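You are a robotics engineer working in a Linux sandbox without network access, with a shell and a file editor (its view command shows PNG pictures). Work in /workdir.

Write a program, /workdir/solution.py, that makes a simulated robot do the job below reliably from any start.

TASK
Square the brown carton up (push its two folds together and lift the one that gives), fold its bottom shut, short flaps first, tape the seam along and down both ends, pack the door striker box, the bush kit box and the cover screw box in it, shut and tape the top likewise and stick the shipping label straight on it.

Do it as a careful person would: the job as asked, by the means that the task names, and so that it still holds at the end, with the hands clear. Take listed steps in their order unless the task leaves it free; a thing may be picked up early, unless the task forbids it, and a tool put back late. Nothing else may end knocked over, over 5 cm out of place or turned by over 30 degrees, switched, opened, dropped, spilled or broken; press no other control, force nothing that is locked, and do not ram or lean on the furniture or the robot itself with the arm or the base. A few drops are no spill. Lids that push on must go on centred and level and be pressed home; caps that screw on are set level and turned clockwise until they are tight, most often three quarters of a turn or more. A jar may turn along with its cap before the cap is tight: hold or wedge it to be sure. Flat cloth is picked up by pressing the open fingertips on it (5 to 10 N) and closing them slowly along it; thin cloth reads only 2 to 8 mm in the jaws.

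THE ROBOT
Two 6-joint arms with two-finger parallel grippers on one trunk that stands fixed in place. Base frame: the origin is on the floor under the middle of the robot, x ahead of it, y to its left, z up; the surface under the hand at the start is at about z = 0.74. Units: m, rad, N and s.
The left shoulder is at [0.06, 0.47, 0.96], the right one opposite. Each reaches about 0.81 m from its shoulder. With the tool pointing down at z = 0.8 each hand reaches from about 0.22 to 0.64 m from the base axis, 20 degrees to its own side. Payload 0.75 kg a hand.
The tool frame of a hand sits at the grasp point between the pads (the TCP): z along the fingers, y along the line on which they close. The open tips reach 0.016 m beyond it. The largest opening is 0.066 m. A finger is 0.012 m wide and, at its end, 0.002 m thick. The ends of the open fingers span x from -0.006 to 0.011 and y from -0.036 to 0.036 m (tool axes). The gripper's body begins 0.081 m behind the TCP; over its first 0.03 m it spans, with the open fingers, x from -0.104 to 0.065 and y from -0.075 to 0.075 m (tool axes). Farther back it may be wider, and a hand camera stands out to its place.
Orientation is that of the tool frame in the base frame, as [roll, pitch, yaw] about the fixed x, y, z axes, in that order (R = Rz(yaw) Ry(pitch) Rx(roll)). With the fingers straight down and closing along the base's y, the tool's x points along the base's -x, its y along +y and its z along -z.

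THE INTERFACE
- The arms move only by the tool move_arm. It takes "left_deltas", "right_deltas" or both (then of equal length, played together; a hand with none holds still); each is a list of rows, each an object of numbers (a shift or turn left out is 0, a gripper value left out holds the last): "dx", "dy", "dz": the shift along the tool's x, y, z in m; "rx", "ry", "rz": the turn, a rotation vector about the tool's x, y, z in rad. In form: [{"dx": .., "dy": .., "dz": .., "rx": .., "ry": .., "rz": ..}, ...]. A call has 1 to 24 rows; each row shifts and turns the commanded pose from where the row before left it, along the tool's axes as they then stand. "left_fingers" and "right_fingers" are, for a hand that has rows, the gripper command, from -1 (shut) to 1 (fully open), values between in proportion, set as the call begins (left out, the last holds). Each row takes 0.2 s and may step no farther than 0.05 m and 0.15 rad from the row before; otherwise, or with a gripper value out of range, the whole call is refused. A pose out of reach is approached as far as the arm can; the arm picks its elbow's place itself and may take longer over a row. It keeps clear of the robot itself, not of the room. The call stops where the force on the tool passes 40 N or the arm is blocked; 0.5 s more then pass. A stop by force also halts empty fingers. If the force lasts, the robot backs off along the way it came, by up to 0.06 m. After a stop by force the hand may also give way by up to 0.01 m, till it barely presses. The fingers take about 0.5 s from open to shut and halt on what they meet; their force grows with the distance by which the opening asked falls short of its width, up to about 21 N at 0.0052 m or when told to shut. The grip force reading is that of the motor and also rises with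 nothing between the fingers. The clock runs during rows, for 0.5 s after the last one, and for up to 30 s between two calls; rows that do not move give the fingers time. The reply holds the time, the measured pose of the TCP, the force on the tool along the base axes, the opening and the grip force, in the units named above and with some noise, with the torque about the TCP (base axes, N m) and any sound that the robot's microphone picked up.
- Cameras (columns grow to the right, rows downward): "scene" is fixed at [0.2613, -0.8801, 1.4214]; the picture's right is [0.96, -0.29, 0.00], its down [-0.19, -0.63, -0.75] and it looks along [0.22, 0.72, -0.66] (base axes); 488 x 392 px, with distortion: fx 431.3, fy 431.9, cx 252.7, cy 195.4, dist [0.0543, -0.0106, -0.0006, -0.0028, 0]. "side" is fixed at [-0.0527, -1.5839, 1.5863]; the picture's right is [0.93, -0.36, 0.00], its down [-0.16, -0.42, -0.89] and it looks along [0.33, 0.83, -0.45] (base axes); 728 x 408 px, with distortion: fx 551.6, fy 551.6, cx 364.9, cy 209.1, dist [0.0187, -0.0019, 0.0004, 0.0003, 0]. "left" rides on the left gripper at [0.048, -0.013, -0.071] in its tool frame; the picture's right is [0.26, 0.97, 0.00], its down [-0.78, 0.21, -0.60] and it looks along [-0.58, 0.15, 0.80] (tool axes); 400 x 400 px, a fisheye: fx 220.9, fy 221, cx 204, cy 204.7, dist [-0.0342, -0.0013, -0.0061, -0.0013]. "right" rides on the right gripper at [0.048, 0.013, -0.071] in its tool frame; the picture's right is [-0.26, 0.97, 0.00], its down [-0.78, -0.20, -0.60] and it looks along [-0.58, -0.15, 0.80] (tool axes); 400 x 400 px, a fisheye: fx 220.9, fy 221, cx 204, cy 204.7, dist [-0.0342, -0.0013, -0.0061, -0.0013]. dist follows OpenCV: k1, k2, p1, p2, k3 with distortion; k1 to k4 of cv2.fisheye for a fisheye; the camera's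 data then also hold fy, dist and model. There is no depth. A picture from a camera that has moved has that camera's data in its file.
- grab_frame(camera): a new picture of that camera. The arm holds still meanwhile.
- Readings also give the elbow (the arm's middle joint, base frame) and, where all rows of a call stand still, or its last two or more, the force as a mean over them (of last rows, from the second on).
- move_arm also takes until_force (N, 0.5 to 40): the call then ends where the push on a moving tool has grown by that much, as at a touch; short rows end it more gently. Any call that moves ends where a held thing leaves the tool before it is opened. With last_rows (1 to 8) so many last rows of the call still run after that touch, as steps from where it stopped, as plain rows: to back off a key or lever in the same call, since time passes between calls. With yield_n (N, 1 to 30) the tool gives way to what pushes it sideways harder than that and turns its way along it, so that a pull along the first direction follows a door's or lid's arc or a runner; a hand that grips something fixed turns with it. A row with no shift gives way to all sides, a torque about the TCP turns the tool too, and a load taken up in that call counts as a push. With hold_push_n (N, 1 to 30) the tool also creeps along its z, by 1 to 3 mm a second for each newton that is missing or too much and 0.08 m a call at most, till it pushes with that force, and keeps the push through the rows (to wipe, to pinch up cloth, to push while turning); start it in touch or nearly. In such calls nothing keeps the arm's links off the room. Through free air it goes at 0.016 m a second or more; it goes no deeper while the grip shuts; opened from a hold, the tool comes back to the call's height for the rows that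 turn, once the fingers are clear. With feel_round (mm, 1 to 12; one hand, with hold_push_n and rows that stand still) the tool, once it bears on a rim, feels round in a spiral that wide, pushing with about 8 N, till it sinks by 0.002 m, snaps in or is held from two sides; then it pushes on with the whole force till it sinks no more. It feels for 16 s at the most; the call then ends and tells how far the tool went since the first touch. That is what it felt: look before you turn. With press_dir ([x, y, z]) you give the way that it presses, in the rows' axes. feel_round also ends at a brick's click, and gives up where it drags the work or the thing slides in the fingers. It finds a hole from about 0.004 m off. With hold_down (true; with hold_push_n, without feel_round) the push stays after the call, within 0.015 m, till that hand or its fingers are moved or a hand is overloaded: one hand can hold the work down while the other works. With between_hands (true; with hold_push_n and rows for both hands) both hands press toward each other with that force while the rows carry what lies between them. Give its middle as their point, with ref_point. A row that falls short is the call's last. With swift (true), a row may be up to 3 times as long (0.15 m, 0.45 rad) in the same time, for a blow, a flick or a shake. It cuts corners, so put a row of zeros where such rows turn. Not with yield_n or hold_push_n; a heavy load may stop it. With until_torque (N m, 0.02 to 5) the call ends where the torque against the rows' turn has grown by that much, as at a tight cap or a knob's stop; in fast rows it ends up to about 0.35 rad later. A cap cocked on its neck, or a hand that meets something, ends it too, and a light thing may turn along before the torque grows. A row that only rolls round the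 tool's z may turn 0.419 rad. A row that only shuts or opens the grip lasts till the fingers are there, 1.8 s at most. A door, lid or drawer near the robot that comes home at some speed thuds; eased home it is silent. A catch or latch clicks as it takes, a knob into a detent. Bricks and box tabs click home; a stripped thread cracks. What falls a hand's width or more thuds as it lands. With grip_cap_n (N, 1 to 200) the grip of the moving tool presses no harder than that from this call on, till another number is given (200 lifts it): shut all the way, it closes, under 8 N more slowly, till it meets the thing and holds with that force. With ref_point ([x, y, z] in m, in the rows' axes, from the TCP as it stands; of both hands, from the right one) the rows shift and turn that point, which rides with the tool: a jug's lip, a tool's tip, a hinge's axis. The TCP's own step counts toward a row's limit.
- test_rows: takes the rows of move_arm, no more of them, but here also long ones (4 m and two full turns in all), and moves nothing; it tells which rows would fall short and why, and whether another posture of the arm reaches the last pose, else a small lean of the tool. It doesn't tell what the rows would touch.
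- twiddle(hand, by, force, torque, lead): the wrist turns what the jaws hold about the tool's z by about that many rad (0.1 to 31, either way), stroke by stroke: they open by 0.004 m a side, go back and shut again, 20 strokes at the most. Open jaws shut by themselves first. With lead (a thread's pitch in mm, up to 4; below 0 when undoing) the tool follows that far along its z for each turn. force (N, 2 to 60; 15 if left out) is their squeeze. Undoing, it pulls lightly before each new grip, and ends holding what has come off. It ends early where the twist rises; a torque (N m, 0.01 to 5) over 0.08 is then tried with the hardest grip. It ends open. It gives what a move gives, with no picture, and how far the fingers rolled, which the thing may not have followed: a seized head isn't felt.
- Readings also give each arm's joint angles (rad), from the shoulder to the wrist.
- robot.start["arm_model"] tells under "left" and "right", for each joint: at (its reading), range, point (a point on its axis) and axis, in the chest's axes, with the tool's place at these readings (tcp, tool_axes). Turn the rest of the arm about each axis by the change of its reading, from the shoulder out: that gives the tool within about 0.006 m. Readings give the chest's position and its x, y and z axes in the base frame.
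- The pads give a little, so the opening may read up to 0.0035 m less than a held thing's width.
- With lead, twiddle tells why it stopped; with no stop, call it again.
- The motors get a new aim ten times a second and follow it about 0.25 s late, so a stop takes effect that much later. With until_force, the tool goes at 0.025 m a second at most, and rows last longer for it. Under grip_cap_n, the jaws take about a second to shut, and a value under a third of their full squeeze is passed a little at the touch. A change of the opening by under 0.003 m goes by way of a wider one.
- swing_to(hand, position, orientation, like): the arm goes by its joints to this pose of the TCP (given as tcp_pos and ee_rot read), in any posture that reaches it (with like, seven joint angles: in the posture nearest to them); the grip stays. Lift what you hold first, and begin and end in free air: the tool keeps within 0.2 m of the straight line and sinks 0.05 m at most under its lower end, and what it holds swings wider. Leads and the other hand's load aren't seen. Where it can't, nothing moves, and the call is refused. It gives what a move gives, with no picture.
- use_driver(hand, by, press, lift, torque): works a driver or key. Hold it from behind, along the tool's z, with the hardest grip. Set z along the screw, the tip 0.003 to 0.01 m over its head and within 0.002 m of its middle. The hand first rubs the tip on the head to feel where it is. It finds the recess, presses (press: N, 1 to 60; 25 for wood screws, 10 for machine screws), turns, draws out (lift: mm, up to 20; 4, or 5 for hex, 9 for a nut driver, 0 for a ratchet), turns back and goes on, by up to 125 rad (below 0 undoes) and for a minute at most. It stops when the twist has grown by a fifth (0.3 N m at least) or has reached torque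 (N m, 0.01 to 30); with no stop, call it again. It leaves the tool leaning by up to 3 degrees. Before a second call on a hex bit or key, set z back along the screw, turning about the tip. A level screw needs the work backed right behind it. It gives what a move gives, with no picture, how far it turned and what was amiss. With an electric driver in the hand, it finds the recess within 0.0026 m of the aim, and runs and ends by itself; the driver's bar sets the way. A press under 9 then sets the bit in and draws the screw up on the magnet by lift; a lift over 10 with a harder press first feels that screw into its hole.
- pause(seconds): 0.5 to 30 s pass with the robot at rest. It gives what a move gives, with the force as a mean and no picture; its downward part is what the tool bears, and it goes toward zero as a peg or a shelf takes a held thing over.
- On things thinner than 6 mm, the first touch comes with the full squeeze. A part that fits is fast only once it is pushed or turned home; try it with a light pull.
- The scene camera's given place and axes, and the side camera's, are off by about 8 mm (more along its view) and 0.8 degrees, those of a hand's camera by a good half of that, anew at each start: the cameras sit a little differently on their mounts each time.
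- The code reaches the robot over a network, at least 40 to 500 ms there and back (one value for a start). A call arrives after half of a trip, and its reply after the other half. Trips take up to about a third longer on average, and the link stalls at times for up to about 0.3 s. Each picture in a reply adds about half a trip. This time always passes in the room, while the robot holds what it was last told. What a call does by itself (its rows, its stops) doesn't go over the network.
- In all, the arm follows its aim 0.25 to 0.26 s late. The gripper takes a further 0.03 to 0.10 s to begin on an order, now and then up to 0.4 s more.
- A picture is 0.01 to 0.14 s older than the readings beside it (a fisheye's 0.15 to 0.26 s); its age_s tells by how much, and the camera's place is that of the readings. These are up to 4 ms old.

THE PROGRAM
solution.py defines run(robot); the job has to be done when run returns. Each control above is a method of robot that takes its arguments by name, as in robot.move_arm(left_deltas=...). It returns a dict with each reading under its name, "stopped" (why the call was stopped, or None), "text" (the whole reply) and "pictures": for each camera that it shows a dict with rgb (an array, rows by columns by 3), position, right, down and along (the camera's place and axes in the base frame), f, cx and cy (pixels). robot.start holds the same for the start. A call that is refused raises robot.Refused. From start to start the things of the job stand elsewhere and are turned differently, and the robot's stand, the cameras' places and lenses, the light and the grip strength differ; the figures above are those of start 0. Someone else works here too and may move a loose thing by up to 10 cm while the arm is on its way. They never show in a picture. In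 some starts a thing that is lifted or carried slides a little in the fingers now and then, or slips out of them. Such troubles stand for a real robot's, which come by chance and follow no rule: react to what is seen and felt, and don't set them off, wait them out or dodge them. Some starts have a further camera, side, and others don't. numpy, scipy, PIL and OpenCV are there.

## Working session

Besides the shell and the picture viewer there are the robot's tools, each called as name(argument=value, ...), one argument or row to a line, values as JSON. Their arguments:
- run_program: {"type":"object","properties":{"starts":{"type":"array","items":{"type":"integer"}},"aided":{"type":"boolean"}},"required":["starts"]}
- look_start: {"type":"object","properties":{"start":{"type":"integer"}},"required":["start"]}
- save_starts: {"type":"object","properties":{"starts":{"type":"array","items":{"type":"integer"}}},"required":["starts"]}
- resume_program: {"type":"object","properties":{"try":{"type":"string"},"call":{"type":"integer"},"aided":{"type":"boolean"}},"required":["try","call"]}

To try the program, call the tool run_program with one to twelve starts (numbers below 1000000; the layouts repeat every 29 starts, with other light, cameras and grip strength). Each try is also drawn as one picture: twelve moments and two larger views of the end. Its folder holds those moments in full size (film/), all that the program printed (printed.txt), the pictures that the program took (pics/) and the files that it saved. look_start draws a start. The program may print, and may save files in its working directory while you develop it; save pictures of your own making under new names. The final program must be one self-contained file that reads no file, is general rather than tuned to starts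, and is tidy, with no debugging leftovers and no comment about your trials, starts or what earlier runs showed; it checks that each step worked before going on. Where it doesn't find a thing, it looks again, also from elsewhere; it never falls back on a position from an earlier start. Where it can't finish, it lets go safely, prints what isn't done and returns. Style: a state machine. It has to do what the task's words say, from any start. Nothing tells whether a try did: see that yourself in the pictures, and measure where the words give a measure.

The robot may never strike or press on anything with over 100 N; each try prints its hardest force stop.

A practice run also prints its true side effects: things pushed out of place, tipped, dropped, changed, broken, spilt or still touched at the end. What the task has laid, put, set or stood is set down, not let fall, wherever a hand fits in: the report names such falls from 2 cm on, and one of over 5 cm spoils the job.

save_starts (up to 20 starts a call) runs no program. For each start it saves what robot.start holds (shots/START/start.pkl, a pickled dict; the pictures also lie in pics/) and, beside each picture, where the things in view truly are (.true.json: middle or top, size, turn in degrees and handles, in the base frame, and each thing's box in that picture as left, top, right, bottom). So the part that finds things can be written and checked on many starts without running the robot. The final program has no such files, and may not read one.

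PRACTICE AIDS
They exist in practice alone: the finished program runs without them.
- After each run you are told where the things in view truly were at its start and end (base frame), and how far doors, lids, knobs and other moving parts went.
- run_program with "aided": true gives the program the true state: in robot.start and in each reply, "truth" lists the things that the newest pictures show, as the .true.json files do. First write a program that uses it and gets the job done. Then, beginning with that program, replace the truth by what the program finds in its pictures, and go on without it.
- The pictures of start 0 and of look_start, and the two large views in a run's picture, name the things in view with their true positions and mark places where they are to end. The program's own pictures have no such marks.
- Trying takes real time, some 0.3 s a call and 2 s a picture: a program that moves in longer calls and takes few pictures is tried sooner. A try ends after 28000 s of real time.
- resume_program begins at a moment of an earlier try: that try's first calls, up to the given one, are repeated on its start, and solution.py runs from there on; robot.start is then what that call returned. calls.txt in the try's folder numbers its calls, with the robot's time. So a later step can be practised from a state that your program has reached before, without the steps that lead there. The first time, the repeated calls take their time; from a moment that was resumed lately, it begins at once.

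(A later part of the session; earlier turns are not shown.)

```bash
cd /workdir; cat src/a_kin.py src/b_move.py src/d_room.py
```

```text
"""Squares, tapes, packs, shuts and labels a carton with two arms. `Job`, at the end, is the state machine."""
from collections import Counter
from contextlib import contextmanager
from itertools import chain, product

import cv2
import numpy as np
from scipy.optimize import least_squares
from scipy.spatial.transform import Rotation

LEFT, RIGHT = HANDS = ('left', 'right')
X, Y, Z = np.eye(3)
DEG = np.pi / 180
BENCH = 0.74


class Trouble(Exception):
    """A step did not come out as it has to."""


# ---------------------------------------------------------------- geometry

def vec(*v):
    return np.array(v, float)


def norm(v):
    return float(np.linalg.norm(v))


def unit(v):
    return np.asarray(v, float) / norm(v)


def wrap(a, period=2 * np.pi):
    return (a + period / 2) % period - period / 2


def rot(v):
    return Rotation.from_rotvec(v).as_matrix()


def rotvec(R):
    return Rotation.from_matrix(R).as_rotvec()


def rx(a):
    c, s = np.cos(a), np.sin(a)
    return np.array([[1, 0, 0], [0, c, -s], [0, s, c]])


def ry(a):
    c, s = np.cos(a), np.sin(a)
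    return np.array([[c, 0, s], [0, 1, 0], [-s, 0, c]])


def rz(a):
    c, s = np.cos(a), np.sin(a)
    return np.array([[c, -s, 0], [s, c, 0], [0, 0, 1]])


def axes(z, x=None, y=None):
    """The rotation with this z whose x (or y) is nearest to the one given."""
    z = unit(z)
    y = unit(np.cross(z, x if y is None else np.cross(y, z)))
    return np.stack([np.cross(y, z), y, z], 1)


def aim(heading, dip, roll=0):
    """Tool axes from degrees; at roll 0 the jaws close level and the hand camera is underneath."""
    return rz(heading * DEG) @ ry((90 + dip) * DEG) @ rz(roll * DEG)


class Pose:
    """A frame. `a @ b` chains two of them, `a(points)` maps points out of it."""

    def __init__(self, p=(0, 0, 0), R=None, push=(0, 0, 0)):
        self.p = np.array(p, float)
        self.R = np.eye(3) if R is None else R
        self.push = np.array(push, float)

    def pushing(self, force):
        """The same pose, for a tool that is to bear on something with this force."""
        return Pose(self.p, self.R, force)

    def __matmul__(self, other):
        return Pose(self.p + self.R @ other.p, self.R @ other.R)

    def __call__(self, *points):
        return np.asarray(points[0] if len(points) == 1 else points, float) @ self.R.T + self.p

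    def __add__(self, shift):
        return Pose(self.p + shift, self.R, self.push)

    def __sub__(self, shift):
        return self + -shift

    @property
    def inv(self):
        return Pose(-self.R.T @ self.p, self.R.T)

    @property
    def yaw(self):
        return float(np.arctan2(self.R[1, 0], self.R[0, 0]))

    def toward(self, other, share):
        turn = rotvec(self.R.T @ other.R)
        return Pose(self.p + (other.p - self.p) * share, self.R @ rot(turn * share),
                    self.push + (other.push - self.push) * share)

    def apart(self, other):
        return norm(self.p - other.p), norm(rotvec(self.R.T @ other.R))


def put(point, where, R):
    """The frame with axes R that has its own `point` at `where`."""
    return Pose(np.asarray(where, float) - R @ np.asarray(point, float), R)


def on_bench(x, y, yaw):
    return Pose((x, y, BENCH), rz(yaw))


# ---------------------------------------------------------------- arms

UPPER_ARM, ELBOW_SET, FOREARM, HAND = 0.30585, 0.19596, 0.3, 0.1998
TIP, OPEN = vec(0, 0, 0.016), 0.066
JOINT_MIN = vec(-3.0, -1.77, 0.42, -3.0, -1.78, -3.0)
JOINT_MAX = vec(3.0, 1.17, 3.05, 3.0, 2.15, 3.0)
GIVE = vec(10, 2.4, 2.4, 9, 8, 9) * 1e-3            # rad that a joint yields per N m
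STICTION = vec(3.7, 11, 7.5, 3, 2, 4.5) * 1e-3      # rad that a moving joint trails by
LENS = {LEFT: Pose((0.048, -0.0128, -0.0705), rot([-0.5438, -0.4187, 1.2638])),
        RIGHT: Pose((0.048, 0.0128, -0.0705), rot([-0.4482, -0.5825, 1.7582]))}


class Arm:
    """Kinematics of one arm. `errors` holds 6 joint zeros, the shift (3) and lean (2) of its
    foot and the shift (3) and lean (2) of its camera; with them, poses are true ones."""

    def __init__(self, side):
        self.side = side
        self.sign = 1.0 if side == RIGHT else -1.0
        self.shoulder = vec(0.06, -0.47 * self.sign, 0.96)
        self.stride = np.full(6, 0.3)
        self.set_errors(np.zeros(16))

    def set_errors(self, e):
        self.errors = e.copy()
        self.zeros = e[:6].copy()
        self.foot = put(self.shoulder, self.shoulder + e[6:9], rx(e[9]) @ ry(e[10]))
        self.lens = Pose(LENS[self.side].p + e[11:14], rx(e[14]) @ ry(e[15]) @ LENS[self.side].R)

    def chain(self, q):
        """Elbow, wrist, the six joint axes and the tool, as the motors reckon them."""
        base = rz(self.sign * q[0])
        elbow = self.shoulder + base @ ry(q[1] + ELBOW_SET)[:, 2] * UPPER_ARM
        fore = base @ ry(q[1] + q[2]) @ rz(self.sign * q[3])
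        wrist = elbow + fore[:, 2] * FOREARM
        R = fore @ ry(q[4]) @ rz(self.sign * q[5])
        s = self.sign
        joints = np.array([s * Z, base[:, 1], base[:, 1], s * fore[:, 2], fore[:, 1], s * R[:, 2]])
        return elbow, wrist, joints, Pose(wrist + R[:, 2] * HAND, R)

    def read_pose(self, q):
        return self.chain(q)[3]

    def true_pose(self, q):
        return self.foot @ self.read_pose(q + self.zeros)

    def jacobian(self, q, point=(0, 0, 0)):
        elbow, wrist, joints, tool = self.chain(q)
        pivots = np.array([self.shoulder, self.shoulder, elbow, wrist, wrist, wrist])
        return np.vstack([np.cross(joints, tool(point) - pivots).T, joints.T])

    def postures(self, pose):
        """Both wrist postures for a pose as the motors reckon it."""
        d = pose.p - pose.R[:, 2] * HAND - self.shoulder
        c = (d @ d - UPPER_ARM ** 2 - FOREARM ** 2) / (2 * UPPER_ARM * FOREARM)
        if abs(c) > 1:
            return []
        bend, heading = np.arccos(c), np.arctan2(d[1], d[0])
        lean = np.arctan2(np.hypot(d[0], d[1]), d[2]) - np.arctan2(FOREARM * np.sin(bend), UPPER_ARM + FOREARM * c)
        M, s = (rz(heading) @ ry(lean + bend)).T @ pose.R, self.sign
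        return [vec(s * heading, lean - ELBOW_SET, bend + ELBOW_SET, s * np.arctan2(k * M[1, 2], k * M[0, 2]),
                    k * np.arccos(np.clip(M[2, 2], -1, 1)), s * np.arctan2(k * M[2, 1], -k * M[2, 0]))
                for k in (1, -1)]

    def solutions(self, pose):
        """Joint readings that give a true pose, clear of the joints' ends and of full stretch."""
        found = [q - self.zeros for q in self.postures(self.foot.inv @ pose)]
        return [q for q in found if (q > JOINT_MIN).all() and (q < JOINT_MAX).all()]

    def stretch(self, pose):
        """The share of the arm's length that a pose takes."""
        return norm(pose(-Z * HAND) - self.foot(self.shoulder)) / (UPPER_ARM + FOREARM)

    def solve(self, pose, near=vec(0, 0, 1.5, 0, 1.5, 0)):
        return min(self.solutions(pose), key=lambda q: np.abs(q - near).sum(), default=None)

    def follow(self, pose, last, point):
        """The joints one step on from `last`. Where they cannot give the whole pose, the tool's `point`
        keeps its place and the tool leans."""
        q = self.solve(pose, last)
        if q is not None and (np.abs(q - last) < self.stride).all():
            return q
        if self.stretch(pose) > 1.06:
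            return None

        def miss(q):
            at = self.true_pose(q)
            return np.r_[(at(point) - pose(point)) * 100, rotvec(at.R.T @ pose.R), (q - last) * 0.1]

        last = np.clip(last, JOINT_MIN + 1e-6, JOINT_MAX - 1e-6)
        bounds = np.maximum(JOINT_MIN, last - self.stride), np.minimum(JOINT_MAX, last + self.stride)
        fit = least_squares(miss, last, bounds=bounds, max_nfev=30)
        return fit.x if norm(fit.fun[:3]) < 0.2 and norm(fit.fun[3:6]) < 0.3 else None

    def rehearse(self, first, poses, point=TIP):
        """The joints along a path that is begun in the posture `first` and how far the tool leans, or None."""
        track, lean = [first], 0.0
        for a, b in zip(poses, poses[1:]):
            far, turn = a.apart(b)
            count = int(max(far / 0.025, turn / 0.12)) + 1
            for k in range(count):
                pose = a.toward(b, (k + 1) / count)
                track.append(self.follow(pose, track[-1], point))
                if track[-1] is None:
                    return None
                lean = max(lean, self.true_pose(track[-1]).apart(pose)[1])
        return np.array(track), lean

    def sag(self, q, load):
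        """How far the joints yield to the arm's weight and to a load (kg, its middle in tool axes)."""
        torque = -9.8 * (0.9 * self.jacobian(q, (0, 0, -0.11))[2] + load[0] * self.jacobian(q, load[1])[2])
        forearm = 1.33 * np.sin(q[1] + q[2])
        return GIVE * (torque + vec(0, forearm + 3.97 * np.sin(q[1] + ELBOW_SET), forearm, 0, 0, 0))


class Hand(Arm):
    """An arm in use: what it reads, where it is meant to be and what it was last told."""

    def __init__(self, side, reply):
        super().__init__(side)
        self.carry()
        self.trim = np.zeros(6)
        self.trail = np.zeros(6)
        self.push = np.zeros(3)
        self.read(reply)
        self.goal, self.told = self.q.copy(), self.reading

    def carry(self, held=np.zeros((0, 4)), load=(0.0, (0, 0, 0)), bears_at=TIP):
        """Sets what the hand holds: its shape, its load and the point with which it touches the work."""
        self.held, self.load, self.bears_at = held, load, bears_at

    def read(self, reply):
        s = self.side
        self.reading = Pose(reply[s + '_tcp_pos'], Rotation.from_euler('xyz', reply[s + '_ee_rot']).as_matrix())
        q = np.delete(np.array(reply[s + '_joint angles'], float), 2)
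        J = self.jacobian(q)[:3]
        self.q = q + J.T @ np.linalg.solve(J @ J.T + 0.01 * np.eye(3), self.reading.p - self.read_pose(q).p)
        self.gap = reply[s + '_finger_gap']
        self.force = np.array(reply[s + '_contact_force'], float)

    @property
    def at(self):
        return self.true_pose(self.q)

    @property
    def aim(self):
        return self.true_pose(self.goal).pushing(self.push)

    @property
    def busy(self):
        return len(self.held) > 0 or self.push.any()

    def command(self, q, push=np.zeros(3)):
        """The pose to ask for so that the joints, moving on from their last goal, come to rest at q."""
        self.trail = np.clip(self.trail + (q - self.goal) / 0.002, -1, 1)
        self.goal, self.push = q, push
        bearing = GIVE * (push @ self.jacobian(q, self.bears_at)[:3])
        return self.read_pose(q - self.sag(q, self.load) + bearing + STICTION * self.trail + self.trim)


class Body:
    """Moves the two hands along paths of true poses."""

    def __init__(self, robot):
        self.robot = robot
        self.reply, self.heard = robot.start, ''
        self.hands = {side: Hand(side, robot.start) for side in HANDS}
        self.left, self.right = self.hands[LEFT], self.hands[RIGHT]

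    def take(self, reply, moved):
        self.reply = reply
        self.heard += reply['text'].partition('heard:')[2].partition('\n')[0]
        for hand in self.hands.values():
            hand.read(reply)
        if reply['stopped']:
            for hand in moved:
                hand.goal, hand.trim, hand.trail = hand.q.copy(), np.zeros(6), np.zeros(6)
                hand.told = hand.command(hand.goal)

    def play(self, tracks, grips=None, **options):
        """Runs joint tracks ({hand: [(q, push), ...]}, of one length); False if the robot stopped on the way."""
        poses = {hand: [hand.told] + [hand.command(*step) for step in track] for hand, track in tracks.items()}
        rows = {hand: [] for hand in tracks}
        for i in range(1, len(next(iter(poses.values())))):
            parts = max(int(max(d / 0.049, a / 0.148)) + 1 for d, a in (p[i - 1].apart(p[i]) for p in poses.values()))
            for hand, p in poses.items():
                for k in range(parts):
                    step = p[i - 1].toward(p[i], k / parts).inv @ p[i - 1].toward(p[i], (k + 1) / parts)
                    values = map(float, [*step.p, *rotvec(step.R)])
                    rows[hand].append(dict(zip(('dx', 'dy', 'dz', 'rx', 'ry', 'rz'), values)))
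        for hand, gap in (grips or {}).items():
            options[hand.side + '_fingers'] = float(np.clip(gap / 0.033 - 1, -1, 1))
        for hand, p in poses.items():
            hand.told = p[-1]
        for i in range(0, len(next(iter(rows.values()))), 24):
            deltas = {hand.side + '_deltas': r[i:i + 24] for hand, r in rows.items()}
            self.take(self.robot.move_arm(**deltas, **options), tracks)
            if self.reply['stopped']:
                return False
        return True

    def tracks(self, paths, speed):
        """Joint tracks that follow straight lines through the given poses."""
        paths = {hand: [hand.aim] + (p if isinstance(p, list) else [p]) for hand, p in paths.items()}
        tracks = {hand: [(hand.goal, hand.push)] for hand in paths}
        for i in range(1, len(next(iter(paths.values())))):
            spans = [p[i - 1].apart(p[i]) for p in paths.values()]
            count = max(int(max(d / (0.2 * speed), a / min(0.14, 1.6 * speed)) - 1e-6) + 1 for d, a in spans)
            for hand, p in paths.items():
                for k in range(count):
                    pose = p[i - 1].toward(p[i], (k + 1) / count)
                    q = hand.follow(pose, tracks[hand][-1][0], hand.bears_at)
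                    if q is None:
                        raise Trouble(f'the {hand.side} hand cannot follow its path at {pose.p.round(3)}')
                    tracks[hand].append((q, pose.push))
        return {hand: track[1:] for hand, track in tracks.items()}

    def move(self, paths, speed=0.12, grips=None, **options):
        return self.play(self.tracks(paths, speed), grips, **options)

    def go(self, paths, speed=0.12, grips=None):
        """A move that must not be stopped."""
        if not self.move(paths, speed, grips):
            raise Trouble(f"a move was stopped: {self.reply['stopped']}")

    def grip(self, grips, rows=1, **options):
        return self.play({hand: [(hand.goal, hand.push)] * rows for hand in grips}, grips, **options)

    def wait(self, seconds):
        self.take(self.robot.pause(seconds=seconds), [])

    def settle(self, *hands):
        """Takes out what is left of the servo error of hands that touch nothing."""
        for _ in range(2):
            off = [hand for hand in hands if hand.at.apart(hand.aim)[0] > 0.0015]
            if not off:
                break
            for hand in off:
                hand.trim += np.clip(hand.goal - hand.q, -0.02, 0.02)
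            self.play({hand: [(hand.goal, hand.push)] for hand in off})



# ---------------------------------------------------------------- keeping clear

PALM = np.array([(-0.002, y, -0.084, 0.022) for y in (-0.056, -0.028, 0, 0.028, 0.056)] + [
    (-0.013, 0, -0.113, 0.03), (-0.095, 0, -0.114, 0.032), (0.05, 0, -0.079, 0.024), (0, 0, -0.15, 0.036)])
FINGER = np.array([(0.0025, 0.002, 0.008, 0.008), (0.003, 0.008, -0.015, 0.014), (0.003, 0.016, -0.045, 0.024)])


def balls(frame, shape):
    """A shape, given as rows of (x, y, z, radius), moved into a frame."""
    return np.c_[frame(shape[:, :3]), shape[:, 3]]


def rod(a, b, radius, count):
    return np.c_[np.linspace(a, b, count), np.full(count, radius)]


def arm_shape(arm, q, gap=OPEN, held=np.zeros((0, 4))):
    elbow, wrist, _, tool = arm.chain(q + arm.zeros)
    finger = FINGER + (0, gap / 2, 0, 0)
    hand = balls(tool, np.vstack([PALM, finger, finger * (1, -1, 1, 1), held]))
    return balls(arm.foot, np.vstack([rod(arm.shoulder, elbow, 0.05, 7), rod(elbow, wrist, 0.042, 8), hand]))


def between(a, b):
    """The clear distance between two shapes."""
    return float((np.linalg.norm(a[:, None, :3] - b[:, :3], axis=2) - a[:, None, 3] - b[:, 3]).min())


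class Block:
    """An upright box: its frame lies in the middle of its underside."""

    def __init__(self, frame, size):
        self.frame, self.half = frame, np.array(size) / 2
        self.inward = (frame + Z * self.half[2]).inv

    def distance(self, shape):
        out = np.abs(self.inward(shape[:, :3])) - self.half
        return float((np.linalg.norm(np.maximum(out, 0), axis=1) + np.minimum(out.max(1), 0) - shape[:, 3]).min())

    def footprint(self):
        xs, ys = np.meshgrid(*(np.linspace(-h, h, int(h / 0.01) + 2) for h in self.half[:2]))
        return balls(self.frame, np.c_[xs.ravel(), ys.ravel(), np.tile((0.015, 0), (xs.size, 1))])


class Room(dict):
    """What is in the way: lists of blocks, by name."""

    def distance(self, shape, but=()):
        return min((b.distance(shape) for name, blocks in self.items() if name not in but for b in blocks), default=1.0)

    def space(self, block, but=()):
        """How far a block that stands on the bench is from the things round it."""
        return self.distance(block.footprint(), ('bench', *but))


FURNITURE = {'bench': [Block(Pose((0.62, 0, 0)), (0.8, 3, BENCH))],
             'walls': [Block(Pose((-0.3, 0, 0)), (0.24, 3, 2)), Block(Pose((1.1, 0, 0)), (0.24, 3, 2))],
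             'stand': [Block(Pose((-0.02, 0, 0.76)), (0.43, 1.24, 0.072))]
             + [Block(Pose((0.04, y, 0.83)), (0.2, 0.16, 0.15)) for y in (-0.47, 0.47)]}
UPPER, FORE, PAST_ELBOW, PAST_WRIST, TO_PALM = slice(0, 7), slice(7, 13), slice(7, None), slice(15, None), slice(7, 24)


class Mover(Body):
    """A body that finds its way past the things in the room and past itself."""

    def __init__(self, robot):
        super().__init__(robot)
        self.room, self.margin = Room(FURNITURE), 0.04
        self.dice = np.random.default_rng(0)
        self.rest = {hand: vec(-0.5, -0.65, 2.0, 0, 1.5, 0) for hand in self.hands.values()}

    def other(self, hand):
        return self.left if hand is self.right else self.right

    def shape(self, hand, q=None, gap=None):
        return arm_shape(hand, hand.goal if q is None else q, hand.gap if gap is None else gap, hand.held)

    def clearance(self, hand, q, others=None, touching=(), gap=None):
        """How far an arm is from the room, itself and the shape `others`; its fingers may touch some things."""
        shape = self.shape(hand, q, gap)
        gaps = [self.room.distance(shape[PAST_ELBOW], touching), between(shape[PAST_WRIST], shape[UPPER]) + 0.02,
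                between(shape[PAST_WRIST], shape[FORE]) + 0.045]
        gaps += [block.distance(shape[TO_PALM]) + 0.015 for name in touching for block in self.room.get(name, [])]
        return min(gaps + ([] if others is None else [between(shape, others)]))

    def entry(self, hand, poses, touching=(), gap=None, least=0.003):
        """The best posture in which to begin a path, and its cost: infinite if the path cannot be followed."""
        best = None, np.inf
        for first in hand.solutions(poses[0]) if max(map(hand.stretch, poses)) < 1.02 else []:
            track, lean = hand.rehearse(first, poses, hand.bears_at) or (None, 0)
            if track is not None:
                room = min(self.clearance(hand, q, None, touching, gap) for q in [*track[::2], track[-1]])
                cost = 0.1 * np.abs(first - hand.goal).sum() + 0.2 * np.abs(np.diff(track, axis=0)).sum() + 30 * lean \
                    + 200 * max(0, 0.015 - room) + 3 * max(0, 0.3 - np.abs(track[:, 4]).min())
                if room > least and cost < best[1]:
                    best = first, cost
        return best

    def route(self, hand, goal, others):
        """Postures that lead to the goal through free air, or None."""
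        ends = [(q, self.clearance(hand, q, others) - 0.002) for q in (hand.goal, goal)]

        def free(q):
            need = min(self.margin, *(room + 0.02 * np.abs(q - end)[:5].max() for end, room in ends))
            return self.clearance(hand, q, others) > need

        for attempt in range(400 if ends[1][1] > -0.02 else 0):
            wild = min(attempt / 60, 1)
            shares = np.sort(self.dice.uniform(-0.3, 1.3, min(attempt, 1 + attempt % 2))).clip(0, 1)
            vias = [hand.goal + (goal - hand.goal) * s - np.eye(6)[1] * self.dice.uniform(0.1, 0.3 + wild)
                    + self.dice.normal(size=6) * vec(0.5, 0, 0.4, 0.5, 0.5, 0.5) * wild for s in shares]
            way = [hand.goal, *(np.clip(q, JOINT_MIN + 0.1, JOINT_MAX - 0.1) for q in vias), goal]
            if all(map(free, way[1:-1])) and all(map(free, self.dice.permutation(self.steps(hand, way, 0.5)))):
                return way
        return None

    def steps(self, hand, way, pace=1.0):
        """A way by the joints, cut into steps of a row each."""
        found = []
        for a, b in zip(way, way[1:]):
            poses = [hand.read_pose(q) for q in np.linspace(a, b, 7)]
            need = max(max(d / 0.045, turn / 0.14) for d, turn in (p.apart(o) for p, o in zip(poses, poses[1:])))
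            found += list(np.linspace(a, b, int(max(6 * need, np.abs(b - a).max() / 0.2) / pace) + 2)[1:])
        return found

    def swing(self, hand, q, splits=2):
        hand.trim = np.zeros(6)
        before = hand.goal, hand.trail
        pose = hand.command(q)
        try:
            reply = self.robot.swing_to(hand=hand.side, position=pose.p.tolist(), like=np.insert(q, 2, 0).tolist(),
                                        orientation=Rotation.from_matrix(pose.R).as_euler('xyz').tolist())
        except self.robot.Refused:
            hand.goal, hand.trail = before
            if splits:
                return self.swing(hand, (hand.goal + q) / 2, splits - 1) and self.swing(hand, q, splits - 1)
            return self.play({hand: [(step,) for step in self.steps(hand, [hand.goal, q], 0.5)]})
        hand.told = pose
        self.take(reply, [hand])
        return not reply['stopped']

    def run_way(self, hand, way):
        bends = np.array(way)[:, 4]
        if (bends > 0.3).all() or (bends < -0.3).all():
            hand.trim = np.zeros(6)
            went = self.play({hand: [(step,) for step in self.steps(hand, way, 0.6 if len(hand.held) else 1)]})
        else:
            went = all(self.swing(hand, q) for q in way[1:])
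        if not went or np.abs(hand.q - way[-1]).max() > 0.25:
            hand.goal = hand.q.copy()
            raise Trouble(f'the {hand.side} arm was stopped on its way')

    def travel(self, goals):
        """Brings hands to postures through free air; a hand that is in the way goes to rest."""
        goals, rested = dict(goals), False
        while goals:
            for hand in list(goals):
                way = self.route(hand, goals[hand], self.shape(self.other(hand)))
                if way:
                    if np.abs(goals.pop(hand) - hand.goal).max() > 1e-3:
                        self.run_way(hand, way)
                    break
            else:
                other = self.other(hand)
                way = None if rested or other.busy else self.route(other, self.rest[other], self.shape(hand))
                if not way:
                    raise Trouble(f'the {hand.side} arm finds no free way')
                self.run_way(other, way)
                rested = True

    def entries(self, paths, touching=()):
        goals = {hand: self.entry(hand, poses, touching, least=-0.02)[0] for hand, poses in paths.items()}
        if any(q is None for q in goals.values()):
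            raise Trouble('the work is out of reach')
        return goals

    def enter(self, paths, touching=(), gaps=None):
        """Brings hands to where their paths begin, in postures from which they can follow them."""
        if gaps:
            self.grip(gaps)
        self.travel(self.entries(paths, touching))
```

```bash
cd /workdir; cat src/e_shapes.py src/g_look.py src/h_poses.py
```

```text
# ---------------------------------------------------------------- what the things look like

HALF_LONG, HALF_WIDE, CARD, FLAP = 0.11, 0.075, 0.0034, 0.075
LONG_HINGE, SHORT_HINGE = 0.051, 0.0475
FLAT = 2 * DEG
UPRIGHT, BOTTOM_UP = LONG_HINGE + CARD / 2, LONG_HINGE + FLAP       # how high the carton's middle stands
FLAT_CARTON, CARTON, GUN = 'flat carton', 'carton', 'tape gun'
BOXES = {'door striker box': ('blue', vec(0.11, 0.052, 0.042)), 'bush kit box': ('red', vec(0.07, 0.048, 0.036)),
         'cover screw box': ('green', vec(0.06, 0.04, 0.03))}
LABEL, FEEDER, FEEDER_SET = vec(0.1, 0.064, 0), vec(0.118, 0.12, 0.075), 0.033
HUB, ROLLER, GUN_HEIGHT = vec(0.036, 0.009, 0), vec(0.141, -0.051, 0.001), 0.029


def sheet(middle, a, b):
    return np.asarray(middle, float) + np.array([a + b, b - a, -a - b, a - b])


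def disc(middle, radius):
    return np.array([middle + rz(a) @ X * radius for a in np.arange(24) * 15 * DEG])


def cuboid(frame, size):
    """The faces of a box; its frame lies in the middle of its underside."""
    half = np.diag(size) / 2
    return [frame(sheet(half[2] + s * half[i], half[i - 1], half[i - 2])) for i in range(3) for s in (1, -1)]


def carton_faces(frame, opening, upper=(0, 0, 0, 0), lower=(0, 0, 0, 0)):
    """Both sides of each panel. The frame is in the middle, y along the long walls and z through the flaps;
    these are listed in the order +x, +y, -x, -y."""
    along, across = Y * HALF_LONG, vec(np.sin(opening), np.cos(opening), 0) * HALF_WIDE
    faces = []
    for i, (middle, half) in enumerate([(across, along), (along, -across), (-across, -along), (-along, across)]):
        run, hinge = unit(half), SHORT_HINGE if i % 2 else LONG_HINGE
        out = vec(run[1], -run[0], 0)
        faces += [sheet(middle + out * t, half, Z * hinge) for t in (0, CARD)]
        for up, a in ((Z, upper[i]), (-Z, lower[i])):
            reach, side = (up * np.cos(a) - out * np.sin(a)) * FLAP / 2, (out * np.cos(a) + up * np.sin(a)) * CARD / 2
            centre = middle + out * CARD / 2 + up * hinge + reach
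            faces += [sheet(centre + s * side, half - run * 0.003, reach) for s in (1, -1)]
    return list(frame(np.array(faces)))


def lying_frame(place, opening):
    """The frame of a carton that lies on its front wall, whose middle is at `place`."""
    middle = vec(np.cos(opening), 0, np.sin(opening)) * HALF_WIDE + Z * CARD
    return place @ Pose(middle, axes(Y, x=Z))


def flat_faces(place, opening=FLAT):
    return carton_faces(lying_frame(place, opening), opening)


def label_faces(place):
    return [place(sheet(Z * FEEDER[2], X * LABEL[0] / 2, Y * LABEL[1] / 2))]


def leaflet_faces(place):
    return [place(sheet((0.075, 0, 0.132), vec(0.075, 0, 0.132), Y * 0.21))]


def gun_faces(gun):
    """The red parts of the tape gun: its hub and its handle."""
    return [gun(disc(HUB + Z * 0.025, 0.037))] + cuboid(gun @ Pose((-0.0885, -0.018, -0.015)), (0.125, 0.02, 0.03))


def lying_gun_faces(place):
    return gun_faces(place + Z * GUN_HEIGHT)


def bulk(name, place, height=0.18):
    """The room that a thing takes up."""
    parts = {FLAT_CARTON: [(HALF_WIDE, 0, (0.37, 0.252, 0.012))], CARTON: [(0, 0, (0.157, 0.227, height))],
             GUN: [(-0.09, -0.018, (0.125, 0.024, 0.046)), (0.028, 0.009, (0.12, 0.1, 0.058)), (0.11, -0.035, (0.09, 0.06, 0.058))],
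             'label': [(FEEDER_SET, 0, FEEDER), (-0.035, 0, (0.03, LABEL[1], FEEDER[2]))],
             'leaflet': [(0.095 + 0.018 * k, 0, (0.19 - 0.036 * k, 0.42, 0.067 * (k + 1))) for k in range(4)]}
    return [Block(place @ Pose((x, y, 0)), size) for x, y, size in parts[name]]


LOOKS = {FLAT_CARTON: ('brown', flat_faces), GUN: ('red', lying_gun_faces), 'label': ('white', label_faces)}


class Lookout(Mover):
    """A body that looks for the things of the job and keeps track of where they are."""

    def __init__(self, robot):
        super().__init__(robot)
        self.fixed = [camera for camera in ('scene', 'side') if camera in robot.start['pictures']]
        self.mounts, self.places = {}, {}
        self.sizes = {name: size for name, (_, size) in BOXES.items()}
        self.middle, self.opening, self.flaps = None, FLAT, np.zeros(4)

    def note(self, name, place):
        """Records where a thing stands; with None, that it is in the hands."""
        self.places[name] = place
        if place is None:
            self.room[name] = []
        else:
            self.room[name] = [Block(place, self.sizes[name])] if name in BOXES else bulk(name, place, self.height)

    @property
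    def height(self):
        return 0 if self.middle is None else self.middle + LONG_HINGE + CARD / 2 + FLAP * max(np.cos(self.flaps).max(), 0)

    def picture(self, camera):
        if camera in HANDS:
            self.wait(0.5)
        robot_shape = np.vstack([self.shape(hand, hand.q) for hand in self.hands.values()])
        view = View(self.robot.grab_frame(camera=camera)['pictures'][camera], self.hands.get(camera), robot_shape)
        view.pose = self.mounts.get(camera, view.pose)
        return view

    def viewpoints(self, hand, target, distance, slope, but=()):
        """Postures from which a hand's camera sees a point, the handiest first."""
        home, options = np.arctan2(*(target - hand.shoulder)[1::-1]) / DEG, []
        free_sight = axes(vec(-0.22, -0.06 * hand.sign, 0.97), x=X).T
        for side, rise, roll, far in product((0, -30, 30, -60, 60), (0, -15, 15, -30, 30), (0, -45, 45, -100, 100), (1, 1.3)):
            sight = aim(home + side, slope + rise, roll)
            lens = target - sight[:, 2] * distance * far
            for q in hand.solutions(put(hand.lens.p, lens, sight @ free_sight)) if slope + rise >= 25 else []:
                options.append((abs(side) / 50 + abs(rise) / 12 + 3 * far + 0.5 * np.abs(q - hand.goal).sum(), q, lens))
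        for _, q, lens in sorted(options, key=lambda option: option[0]):
            others = self.shape(self.other(hand)) if self.other(hand).busy else None
            if abs(q[4]) > 0.35 and self.clearance(hand, q, others) > self.margin + 0.01 \
                    and self.room.distance(rod(lens, target, 0, 12)[:-2], ('bench', 'unseen', *but)) > 0.005:
                yield q

    def look(self, hand, target, distance, slope, but=()):
        q = next(self.viewpoints(hand, target, distance, slope, but), None)
        if q is not None:
            self.travel({hand: q})
        return self.picture(hand.side)

    def nearest_hand(self, point):
        return min(self.hands.values(), key=lambda hand: norm(point - hand.shoulder) + hand.busy)

    def stand_back(self):
        self.travel({hand: q for hand, q in self.rest.items() if not hand.busy})

    def sweep(self):
        """Pictures of the bench from one place after the other."""
        self.stand_back()
        yield from map(self.picture, self.fixed)
        for y, x in product((0.0, 0.25, -0.25, -0.55), (0.35, 0.58)):
            target = vec(x, y, BENCH)
            yield self.look(self.nearest_hand(target), target, 0.33, 55, but=self.room)

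    def search(self, name, spot, first=()):
        """Finds a thing, looking again and from elsewhere if need be."""
        for view in chain(first, self.sweep()):
            place = spot(view)
            if place is not None:
                self.note(name, place)
                return place
        raise Trouble(f'the {name} is nowhere to be seen')

    def choose_rest(self, view):
        """Rest postures that hide least of the bench from a fixed camera."""
        bench = level_grid((0.27, -0.65), (0.7, 0.4), 0.04, BENCH).reshape(-1, 3)

        def seen(hand, q):
            view.cover = balls(view.pose.inv, self.shape(hand, q))
            return view.shows(bench).mean() + 0.02 * q[0]

        for hand, rest in self.rest.items():
            self.rest[hand] = max((np.r_[a, rest[1:]] for a in (0.4, 0, -0.4, -0.8, -1.2)), key=lambda q: seen(hand, q))

    def spotter(self, name):
        if name in BOXES:
            return lambda view: spot_box(view, *BOXES[name], self.room.get(GUN, []))
        return {FLAT_CARTON: spot_flat, GUN: spot_gun, 'label': spot_label, 'leaflet': spot_leaflet}[name]

    def measure(self, name, views):
        """Fits a thing in close views, at its known place or else where it is spotted; True if it is there."""
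        for guess in chain([self.places[name]], map(self.spotter(name), views)):
            if guess is None:
                continue
            if name in BOXES:
                colour, upright = BOXES[name]
                fits = [(*fit_place(views, colour, lambda p: cuboid(p, size), guess), size) for size in (upright, upright[[0, 2, 1]])]
                fit, place, size = fits[int(fits[1][0].share > fits[0][0].share + 0.15)]
            else:
                fit, place = fit_place(views, *LOOKS[name], guess)
            if fit.share > 0.6 and fit.doubt[:2].max() < 0.004:
                if name in BOXES:
                    self.sizes[name] = size
                self.note(name, right_way_round(views, place) if name == FLAT_CARTON and guess is not self.places[name] else place)
                return True
        return False

    def sight(self, name):
        """Goes and measures where a thing lies."""
        for _ in range(3):
            if self.places.get(name) is not None:
                flat = name == FLAT_CARTON
                target = self.places[name](HALF_WIDE * flat, 0, FEEDER[2] if name == 'label' else 0.02)
                hands = self.hands.values() if flat else [self.nearest_hand(target)]
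                distance = {FLAT_CARTON: 0.33, GUN: 0.27}.get(name, 0.2)
                if self.measure(name, [self.look(hand, target, distance, 60, but=[name]) for hand in hands]):
                    return self.places[name]
            self.search(name, self.spotter(name))
        raise Trouble(f'the {name} cannot be measured')

    def learn_arms(self):
        """Finds the errors of both arms from pictures of the flat carton."""
        place, views = self.places[FLAT_CARTON], []
        for hand in self.hands.values():
            target = place(HALF_WIDE, 0, 0) - Y * hand.sign * 0.04
            postures = most_telling(hand, list(self.viewpoints(hand, target, 0.28, 65, but=[FLAT_CARTON])), 7)
            while postures:
                postures.sort(key=lambda q: -np.abs(q - hand.goal).sum())
                self.travel({hand: postures.pop()})
                views.append(self.picture(hand.side))
            self.travel({hand: self.rest[hand]})
        fit, place = calibrate(views, place, (45, 25, 12, 6, 3))
        fit, place = calibrate(views, right_way_round(views, place), (45, 25, 12, 6, 3, 3))
        if np.sort(fit.shares)[1] < 0.7:
            for hand in self.hands.values():
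                hand.set_errors(np.zeros(16))
            raise Trouble('the pictures of the flat carton do not agree')
        self.note(FLAT_CARTON, place)

    def measure_carton(self, views, loose):
        """Fits the standing carton: its place, how square it is and, within `loose`, its upper flaps."""
        def faces(place, opening=self.opening, flaps=self.flaps):
            lower = np.full(4, 0 if self.middle > UPRIGHT else np.pi / 2)
            return carton_faces(place + Z * self.middle, opening, flaps, lower)

        known = self.places[CARTON]
        spotted = (match(v, colour_mask(v, 'brown'), faces, known.p, 0.16, known.yaw + turns(-60, 61, 6), 0.005, 0.02)[1]
                   for v in views[::-1])
        for guess in chain([known], spotted):
            fit = Fit(views, 'brown', lambda v: faces(on_bench(*v[:3]), v[3], v[4:]),
                      np.r_[flat_values(guess), self.opening, self.flaps], [0.03, 0.03, 0.2, 0.15] + [loose] * 4,
                      (24, 12, 6, 3, 3))
            if fit.share > 0.6:
                self.opening, self.flaps = fit.values[3], fit.values[4:]
                self.note(CARTON, on_bench(*fit.values[:3]))
                return True
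        return False

    def sight_carton(self, flaps, loose=0.05):
        """Goes and measures the standing carton, whose upper flaps should be at about these angles."""
        for _ in range(2):
            self.flaps = np.array(flaps) * DEG
            self.note(CARTON, self.places[CARTON])
            target = self.places[CARTON](0, 0, self.height / 2)
            views = [self.look(hand, target, 0.33, 45, but=[CARTON]) for hand in self.hands.values() if not hand.busy]
            if self.measure_carton(views + [self.picture('scene')], loose):
                return self.places[CARTON]
        raise Trouble('the carton does not stand as it should')


# ---------------------------------------------------------------- where the hands go

STATION = on_bench(0.375, -0.09, 30 * DEG)      # where both arms reach all of the seam
STANDING = on_bench(0.375, -0.09, 0)            # where the carton is first stood up
OUTER_LONG, MID_WIDE, FLOOR = HALF_LONG + CARD, HALF_WIDE + CARD / 2, 2 * CARD
SQUARING = ((2, 22), (6, 22), (10, 20), (15, 18), (22, 15), (30, 12), (45, 8), (60, 5), (72, 4))    # degrees, N
GUN_GRIP = Pose((-0.054, -0.018, -0.009), aim(180, 90))
GUN_BALLS = np.vstack([rod((-0.14, -0.018, 0), (-0.04, -0.018, 0), 0.018, 5), rod((0.036, 0.03, 0), (0.13, -0.04, 0), 0.029, 5)])
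FAR_WALL_TILT = -64


def own_end(hand, frame):
    """A carton's frame, turned so that y points to this hand's end."""
    return frame @ Pose(R=rz(0 if hand.side == LEFT else np.pi))


def end_corner(dip):
    """The edge of the fingertips that leads when the hand dips."""
    return TIP + X * (-0.006 if dip > 0 else 0.011)


def fold_hold(hand, frame, opening, slant, force=0.0, out=0.0):
    """Shut fingers in the crease of one fold; `slant` is their angle to the long walls, in degrees."""
    corner = Y * HALF_LONG + vec(np.sin(opening * DEG), np.cos(opening * DEG), 0) * HALF_WIDE
    outward = unit(corner) * hand.sign
    R = axes(vec(-np.sin(slant * DEG), -hand.sign * np.cos(slant * DEG), 0), x=Z)
    pose = frame @ put(TIP + X * 0.0025, corner * hand.sign + outward * (0.002 + out), R)
    return pose.pushing(-force * frame.R @ outward)


def lying_hold(hand, place, opening, force=0.0, out=0.0):
    slant = 54 - 0.1 * opening if hand.side == LEFT else 68 - 0.55 * opening
    return fold_hold(hand, lying_frame(place, opening * DEG), opening, slant, force, out)


def standing_hold(hand, place, opening, force=0.0, out=0.0):
    """The carton stands bottom up; the line between the held folds keeps its direction as it opens."""
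    def slope(a):
        return np.arctan2(HALF_WIDE * np.sin(a * DEG), HALF_LONG + HALF_WIDE * np.cos(a * DEG))

    turn = slope(90) - slope(opening)
    frame = place @ Pose(Z * BOTTOM_UP, rz(turn) @ rx(np.pi))
    return fold_hold(hand, frame, opening, (15 if hand.side == LEFT else 0) - hand.sign * turn / DEG, force, out)


def standing_up(hand, flat, place):
    opening, force = SQUARING[-1]
    first = lying_frame(flat, opening * DEG)
    over, last = Pose(place(0, 0, 0.22), first.R), place @ Pose(Z * 0.2, rx(np.pi))
    lying, slant = lying_hold(hand, flat, opening, force), 20 if hand.side == LEFT else 10
    return [lying + Z * 0.1] + [fold_hold(hand, over.toward(last, s), 85, slant, force) for s in np.linspace(0, 1, 7)] \
        + [standing_hold(hand, place, 90, force)]


def clamp(hand, frame, force=0.0, out=0.0, dip=25):
    """Open fingers against a short wall; the frame is in the carton's middle."""
    s, edge = -hand.sign, end_corner(dip)
    pose = frame @ put(edge, (0, s * (OUTER_LONG + out), -edge[0]), aim(-90 * s, dip))
    return pose.pushing(-s * force * frame.R @ Y)


def clamped_way(hand, frames, force):
    """Comes down, clamps the carton, takes it through (frame, dip) pairs and leaves it."""
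    (first, dip), (last, last_dip) = frames[0], frames[-1]
    return [clamp(hand, first, 0, 0.05, dip) + Z * 0.04, clamp(hand, first, 0, 0.02, dip), clamp(hand, first, 0, 0, dip),
            *(clamp(hand, frame, force, 0, d) for frame, d in frames), clamp(hand, last, 0, 0, last_dip),
            clamp(hand, last, 0, 0.025, last_dip), clamp(hand, last, 0, 0.06, last_dip) + Z * 0.05]


def turning_over(hand, start, end, height):
    low, high = BOTTOM_UP - 0.012, UPRIGHT + 0.012
    turning = [(end @ Pose(Z * height, ry(-a * DEG)), np.interp(a, (0, 150, 180), (25, -25, -45))) for a in range(0, 181, 15)]
    setting = [(end @ Pose(Z * z, ry(np.pi)), -48) for z in (high + 0.01, high)]
    return clamped_way(hand, [(start + Z * low, 25), (start + Z * (low + 0.02), 25), *turning, *setting], 10)


def shifting(hand, start, end, middle, force):
    frames = [start.toward(end, s) + Z * (middle + 0.018) for s in np.linspace(0, 1, 5)]
    return clamped_way(hand, [(frame, 30) for frame in (frames[0] - Z * 0.008, *frames, frames[-1] - Z * 0.008)], force)


def short_flap(hand, top, angle, off=0.0):
    """Shut fingers on the outside of the short flap at this hand's end."""
    hinge = Pose((0, HALF_LONG, -0.005), rx(angle * DEG))
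    dip = np.interp(angle, (0, 90, 135), (25, 48, 62))
    return own_end(hand, top) @ put(TIP, hinge(0, 0.007 + off, 0.06), aim(-90, dip, -45 * hand.sign))


def pinch(hand, top, angle, out=0.0):
    """Fingers on the end of a long flap: the far one for the left hand, the near one for the right."""
    hinge = own_end(hand, top) @ Pose((MID_WIDE, 0, -0.002), ry(-angle * DEG))
    return hinge @ put(TIP, (0, 0.085 + out, 0.058), aim(-90, 5))


def pinching(hand, top):
    return [pinch(hand, top, 0, 0.07) + Z * 0.02, pinch(hand, top, 0, 0.045), *(pinch(hand, top, a) for a in (0, 40, 80))]


def wedge(top, z):
    """Open fingers between the edges of the short flaps, to keep them down."""
    return top @ put(TIP, (-0.028, 0, z), aim(180, 96))


def seam_hold(top, angle, off=0.0, force=0.0):
    """One open finger of the left hand on the far flap; when that is shut, the other is on the near flap."""
    hinge = Pose((MID_WIDE, 0.07, -0.002), ry(-angle * DEG))
    pose = top @ put(TIP + Y * 0.034, hinge(0.002 + 0.005 * angle / 90 + off, 0, 0.044), aim(-90, 56))
    return pose.pushing(-force * top.R @ hinge.R @ X)


def side_hold(top):
    return top @ put(TIP, (0.055, 0.03, 0.001), aim(-150, 45))


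def gun_on_seam(top, y, z, tilt):
    """The gun with its roller over the seam; `tilt` leans its nose from straight down toward +y."""
    return top @ put(ROLLER, (0, y, z), rx(tilt * DEG) @ axes(-X, x=-Z))


def tipped(lying, angle):
    """The gun on its way from lying on its side to standing on its roll."""
    R = lying.R @ ry(angle * DEG / 4) @ rx(-angle * DEG)
    rim = HUB - Z * 0.024 + 0.053 * unit(vec(np.sin(angle * DEG / 4), np.sin(angle * DEG) + 1e-6, 0))
    gun = put(rim, lying(rim), R)
    feet = np.array([rim, (-0.04, 0.022, -GUN_HEIGHT), (0.05, 0.04, -GUN_HEIGHT), (0.15, -0.05, -GUN_HEIGHT)])
    return gun + Z * (BENCH - gun(feet)[:, 2].min())


def box_grip(size, way, dip, shift, skew=0):
    return Pose(R=rz(way * DEG)) @ put(TIP, (shift, 0, size[2] - 0.015), aim(skew, dip))


def packing_grips(size):
    """Grips with which the hand and its cameras fit between the upright flaps."""
    return [box_grip(size, way, 65, max(size[0] / 2 - 0.028, 0.005)) for way in (0, 180)]


def fetching_grips(size):
    end = size[0] / 2 - 0.018
    return [box_grip(size, way, dip, shift, skew) for way in (0, 180) for skew in (0, -15, 15)
            for dip, shift in ((80, 0), (80, -0.018), (80, 0.018), (60, 0), (60, -0.018), (45, -end), (30, -end))]


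def slot(carton, size, grip, y):
    """Where the hand lets a box go: as low as the flaps' rim lets its housing come. At the ends it leans inward."""
    tilt, forward = np.sign(y) * 19 * DEG, Pose(R=rz(0 if grip.R[0, 2] > 0 else np.pi)) @ grip
    lift = FLOOR + size[1] / 2 * abs(np.sin(tilt)) + 0.001
    pose = carton @ Pose((0.034 - forward(TIP)[0], y, lift), rx(tilt)) @ forward
    housing = pose([(-0.111, side, -0.093) for side in (-0.021, 0.021)])[:, 2].min()
    return pose + Z * max(0, BENCH + UPRIGHT + BOTTOM_UP - housing)
```

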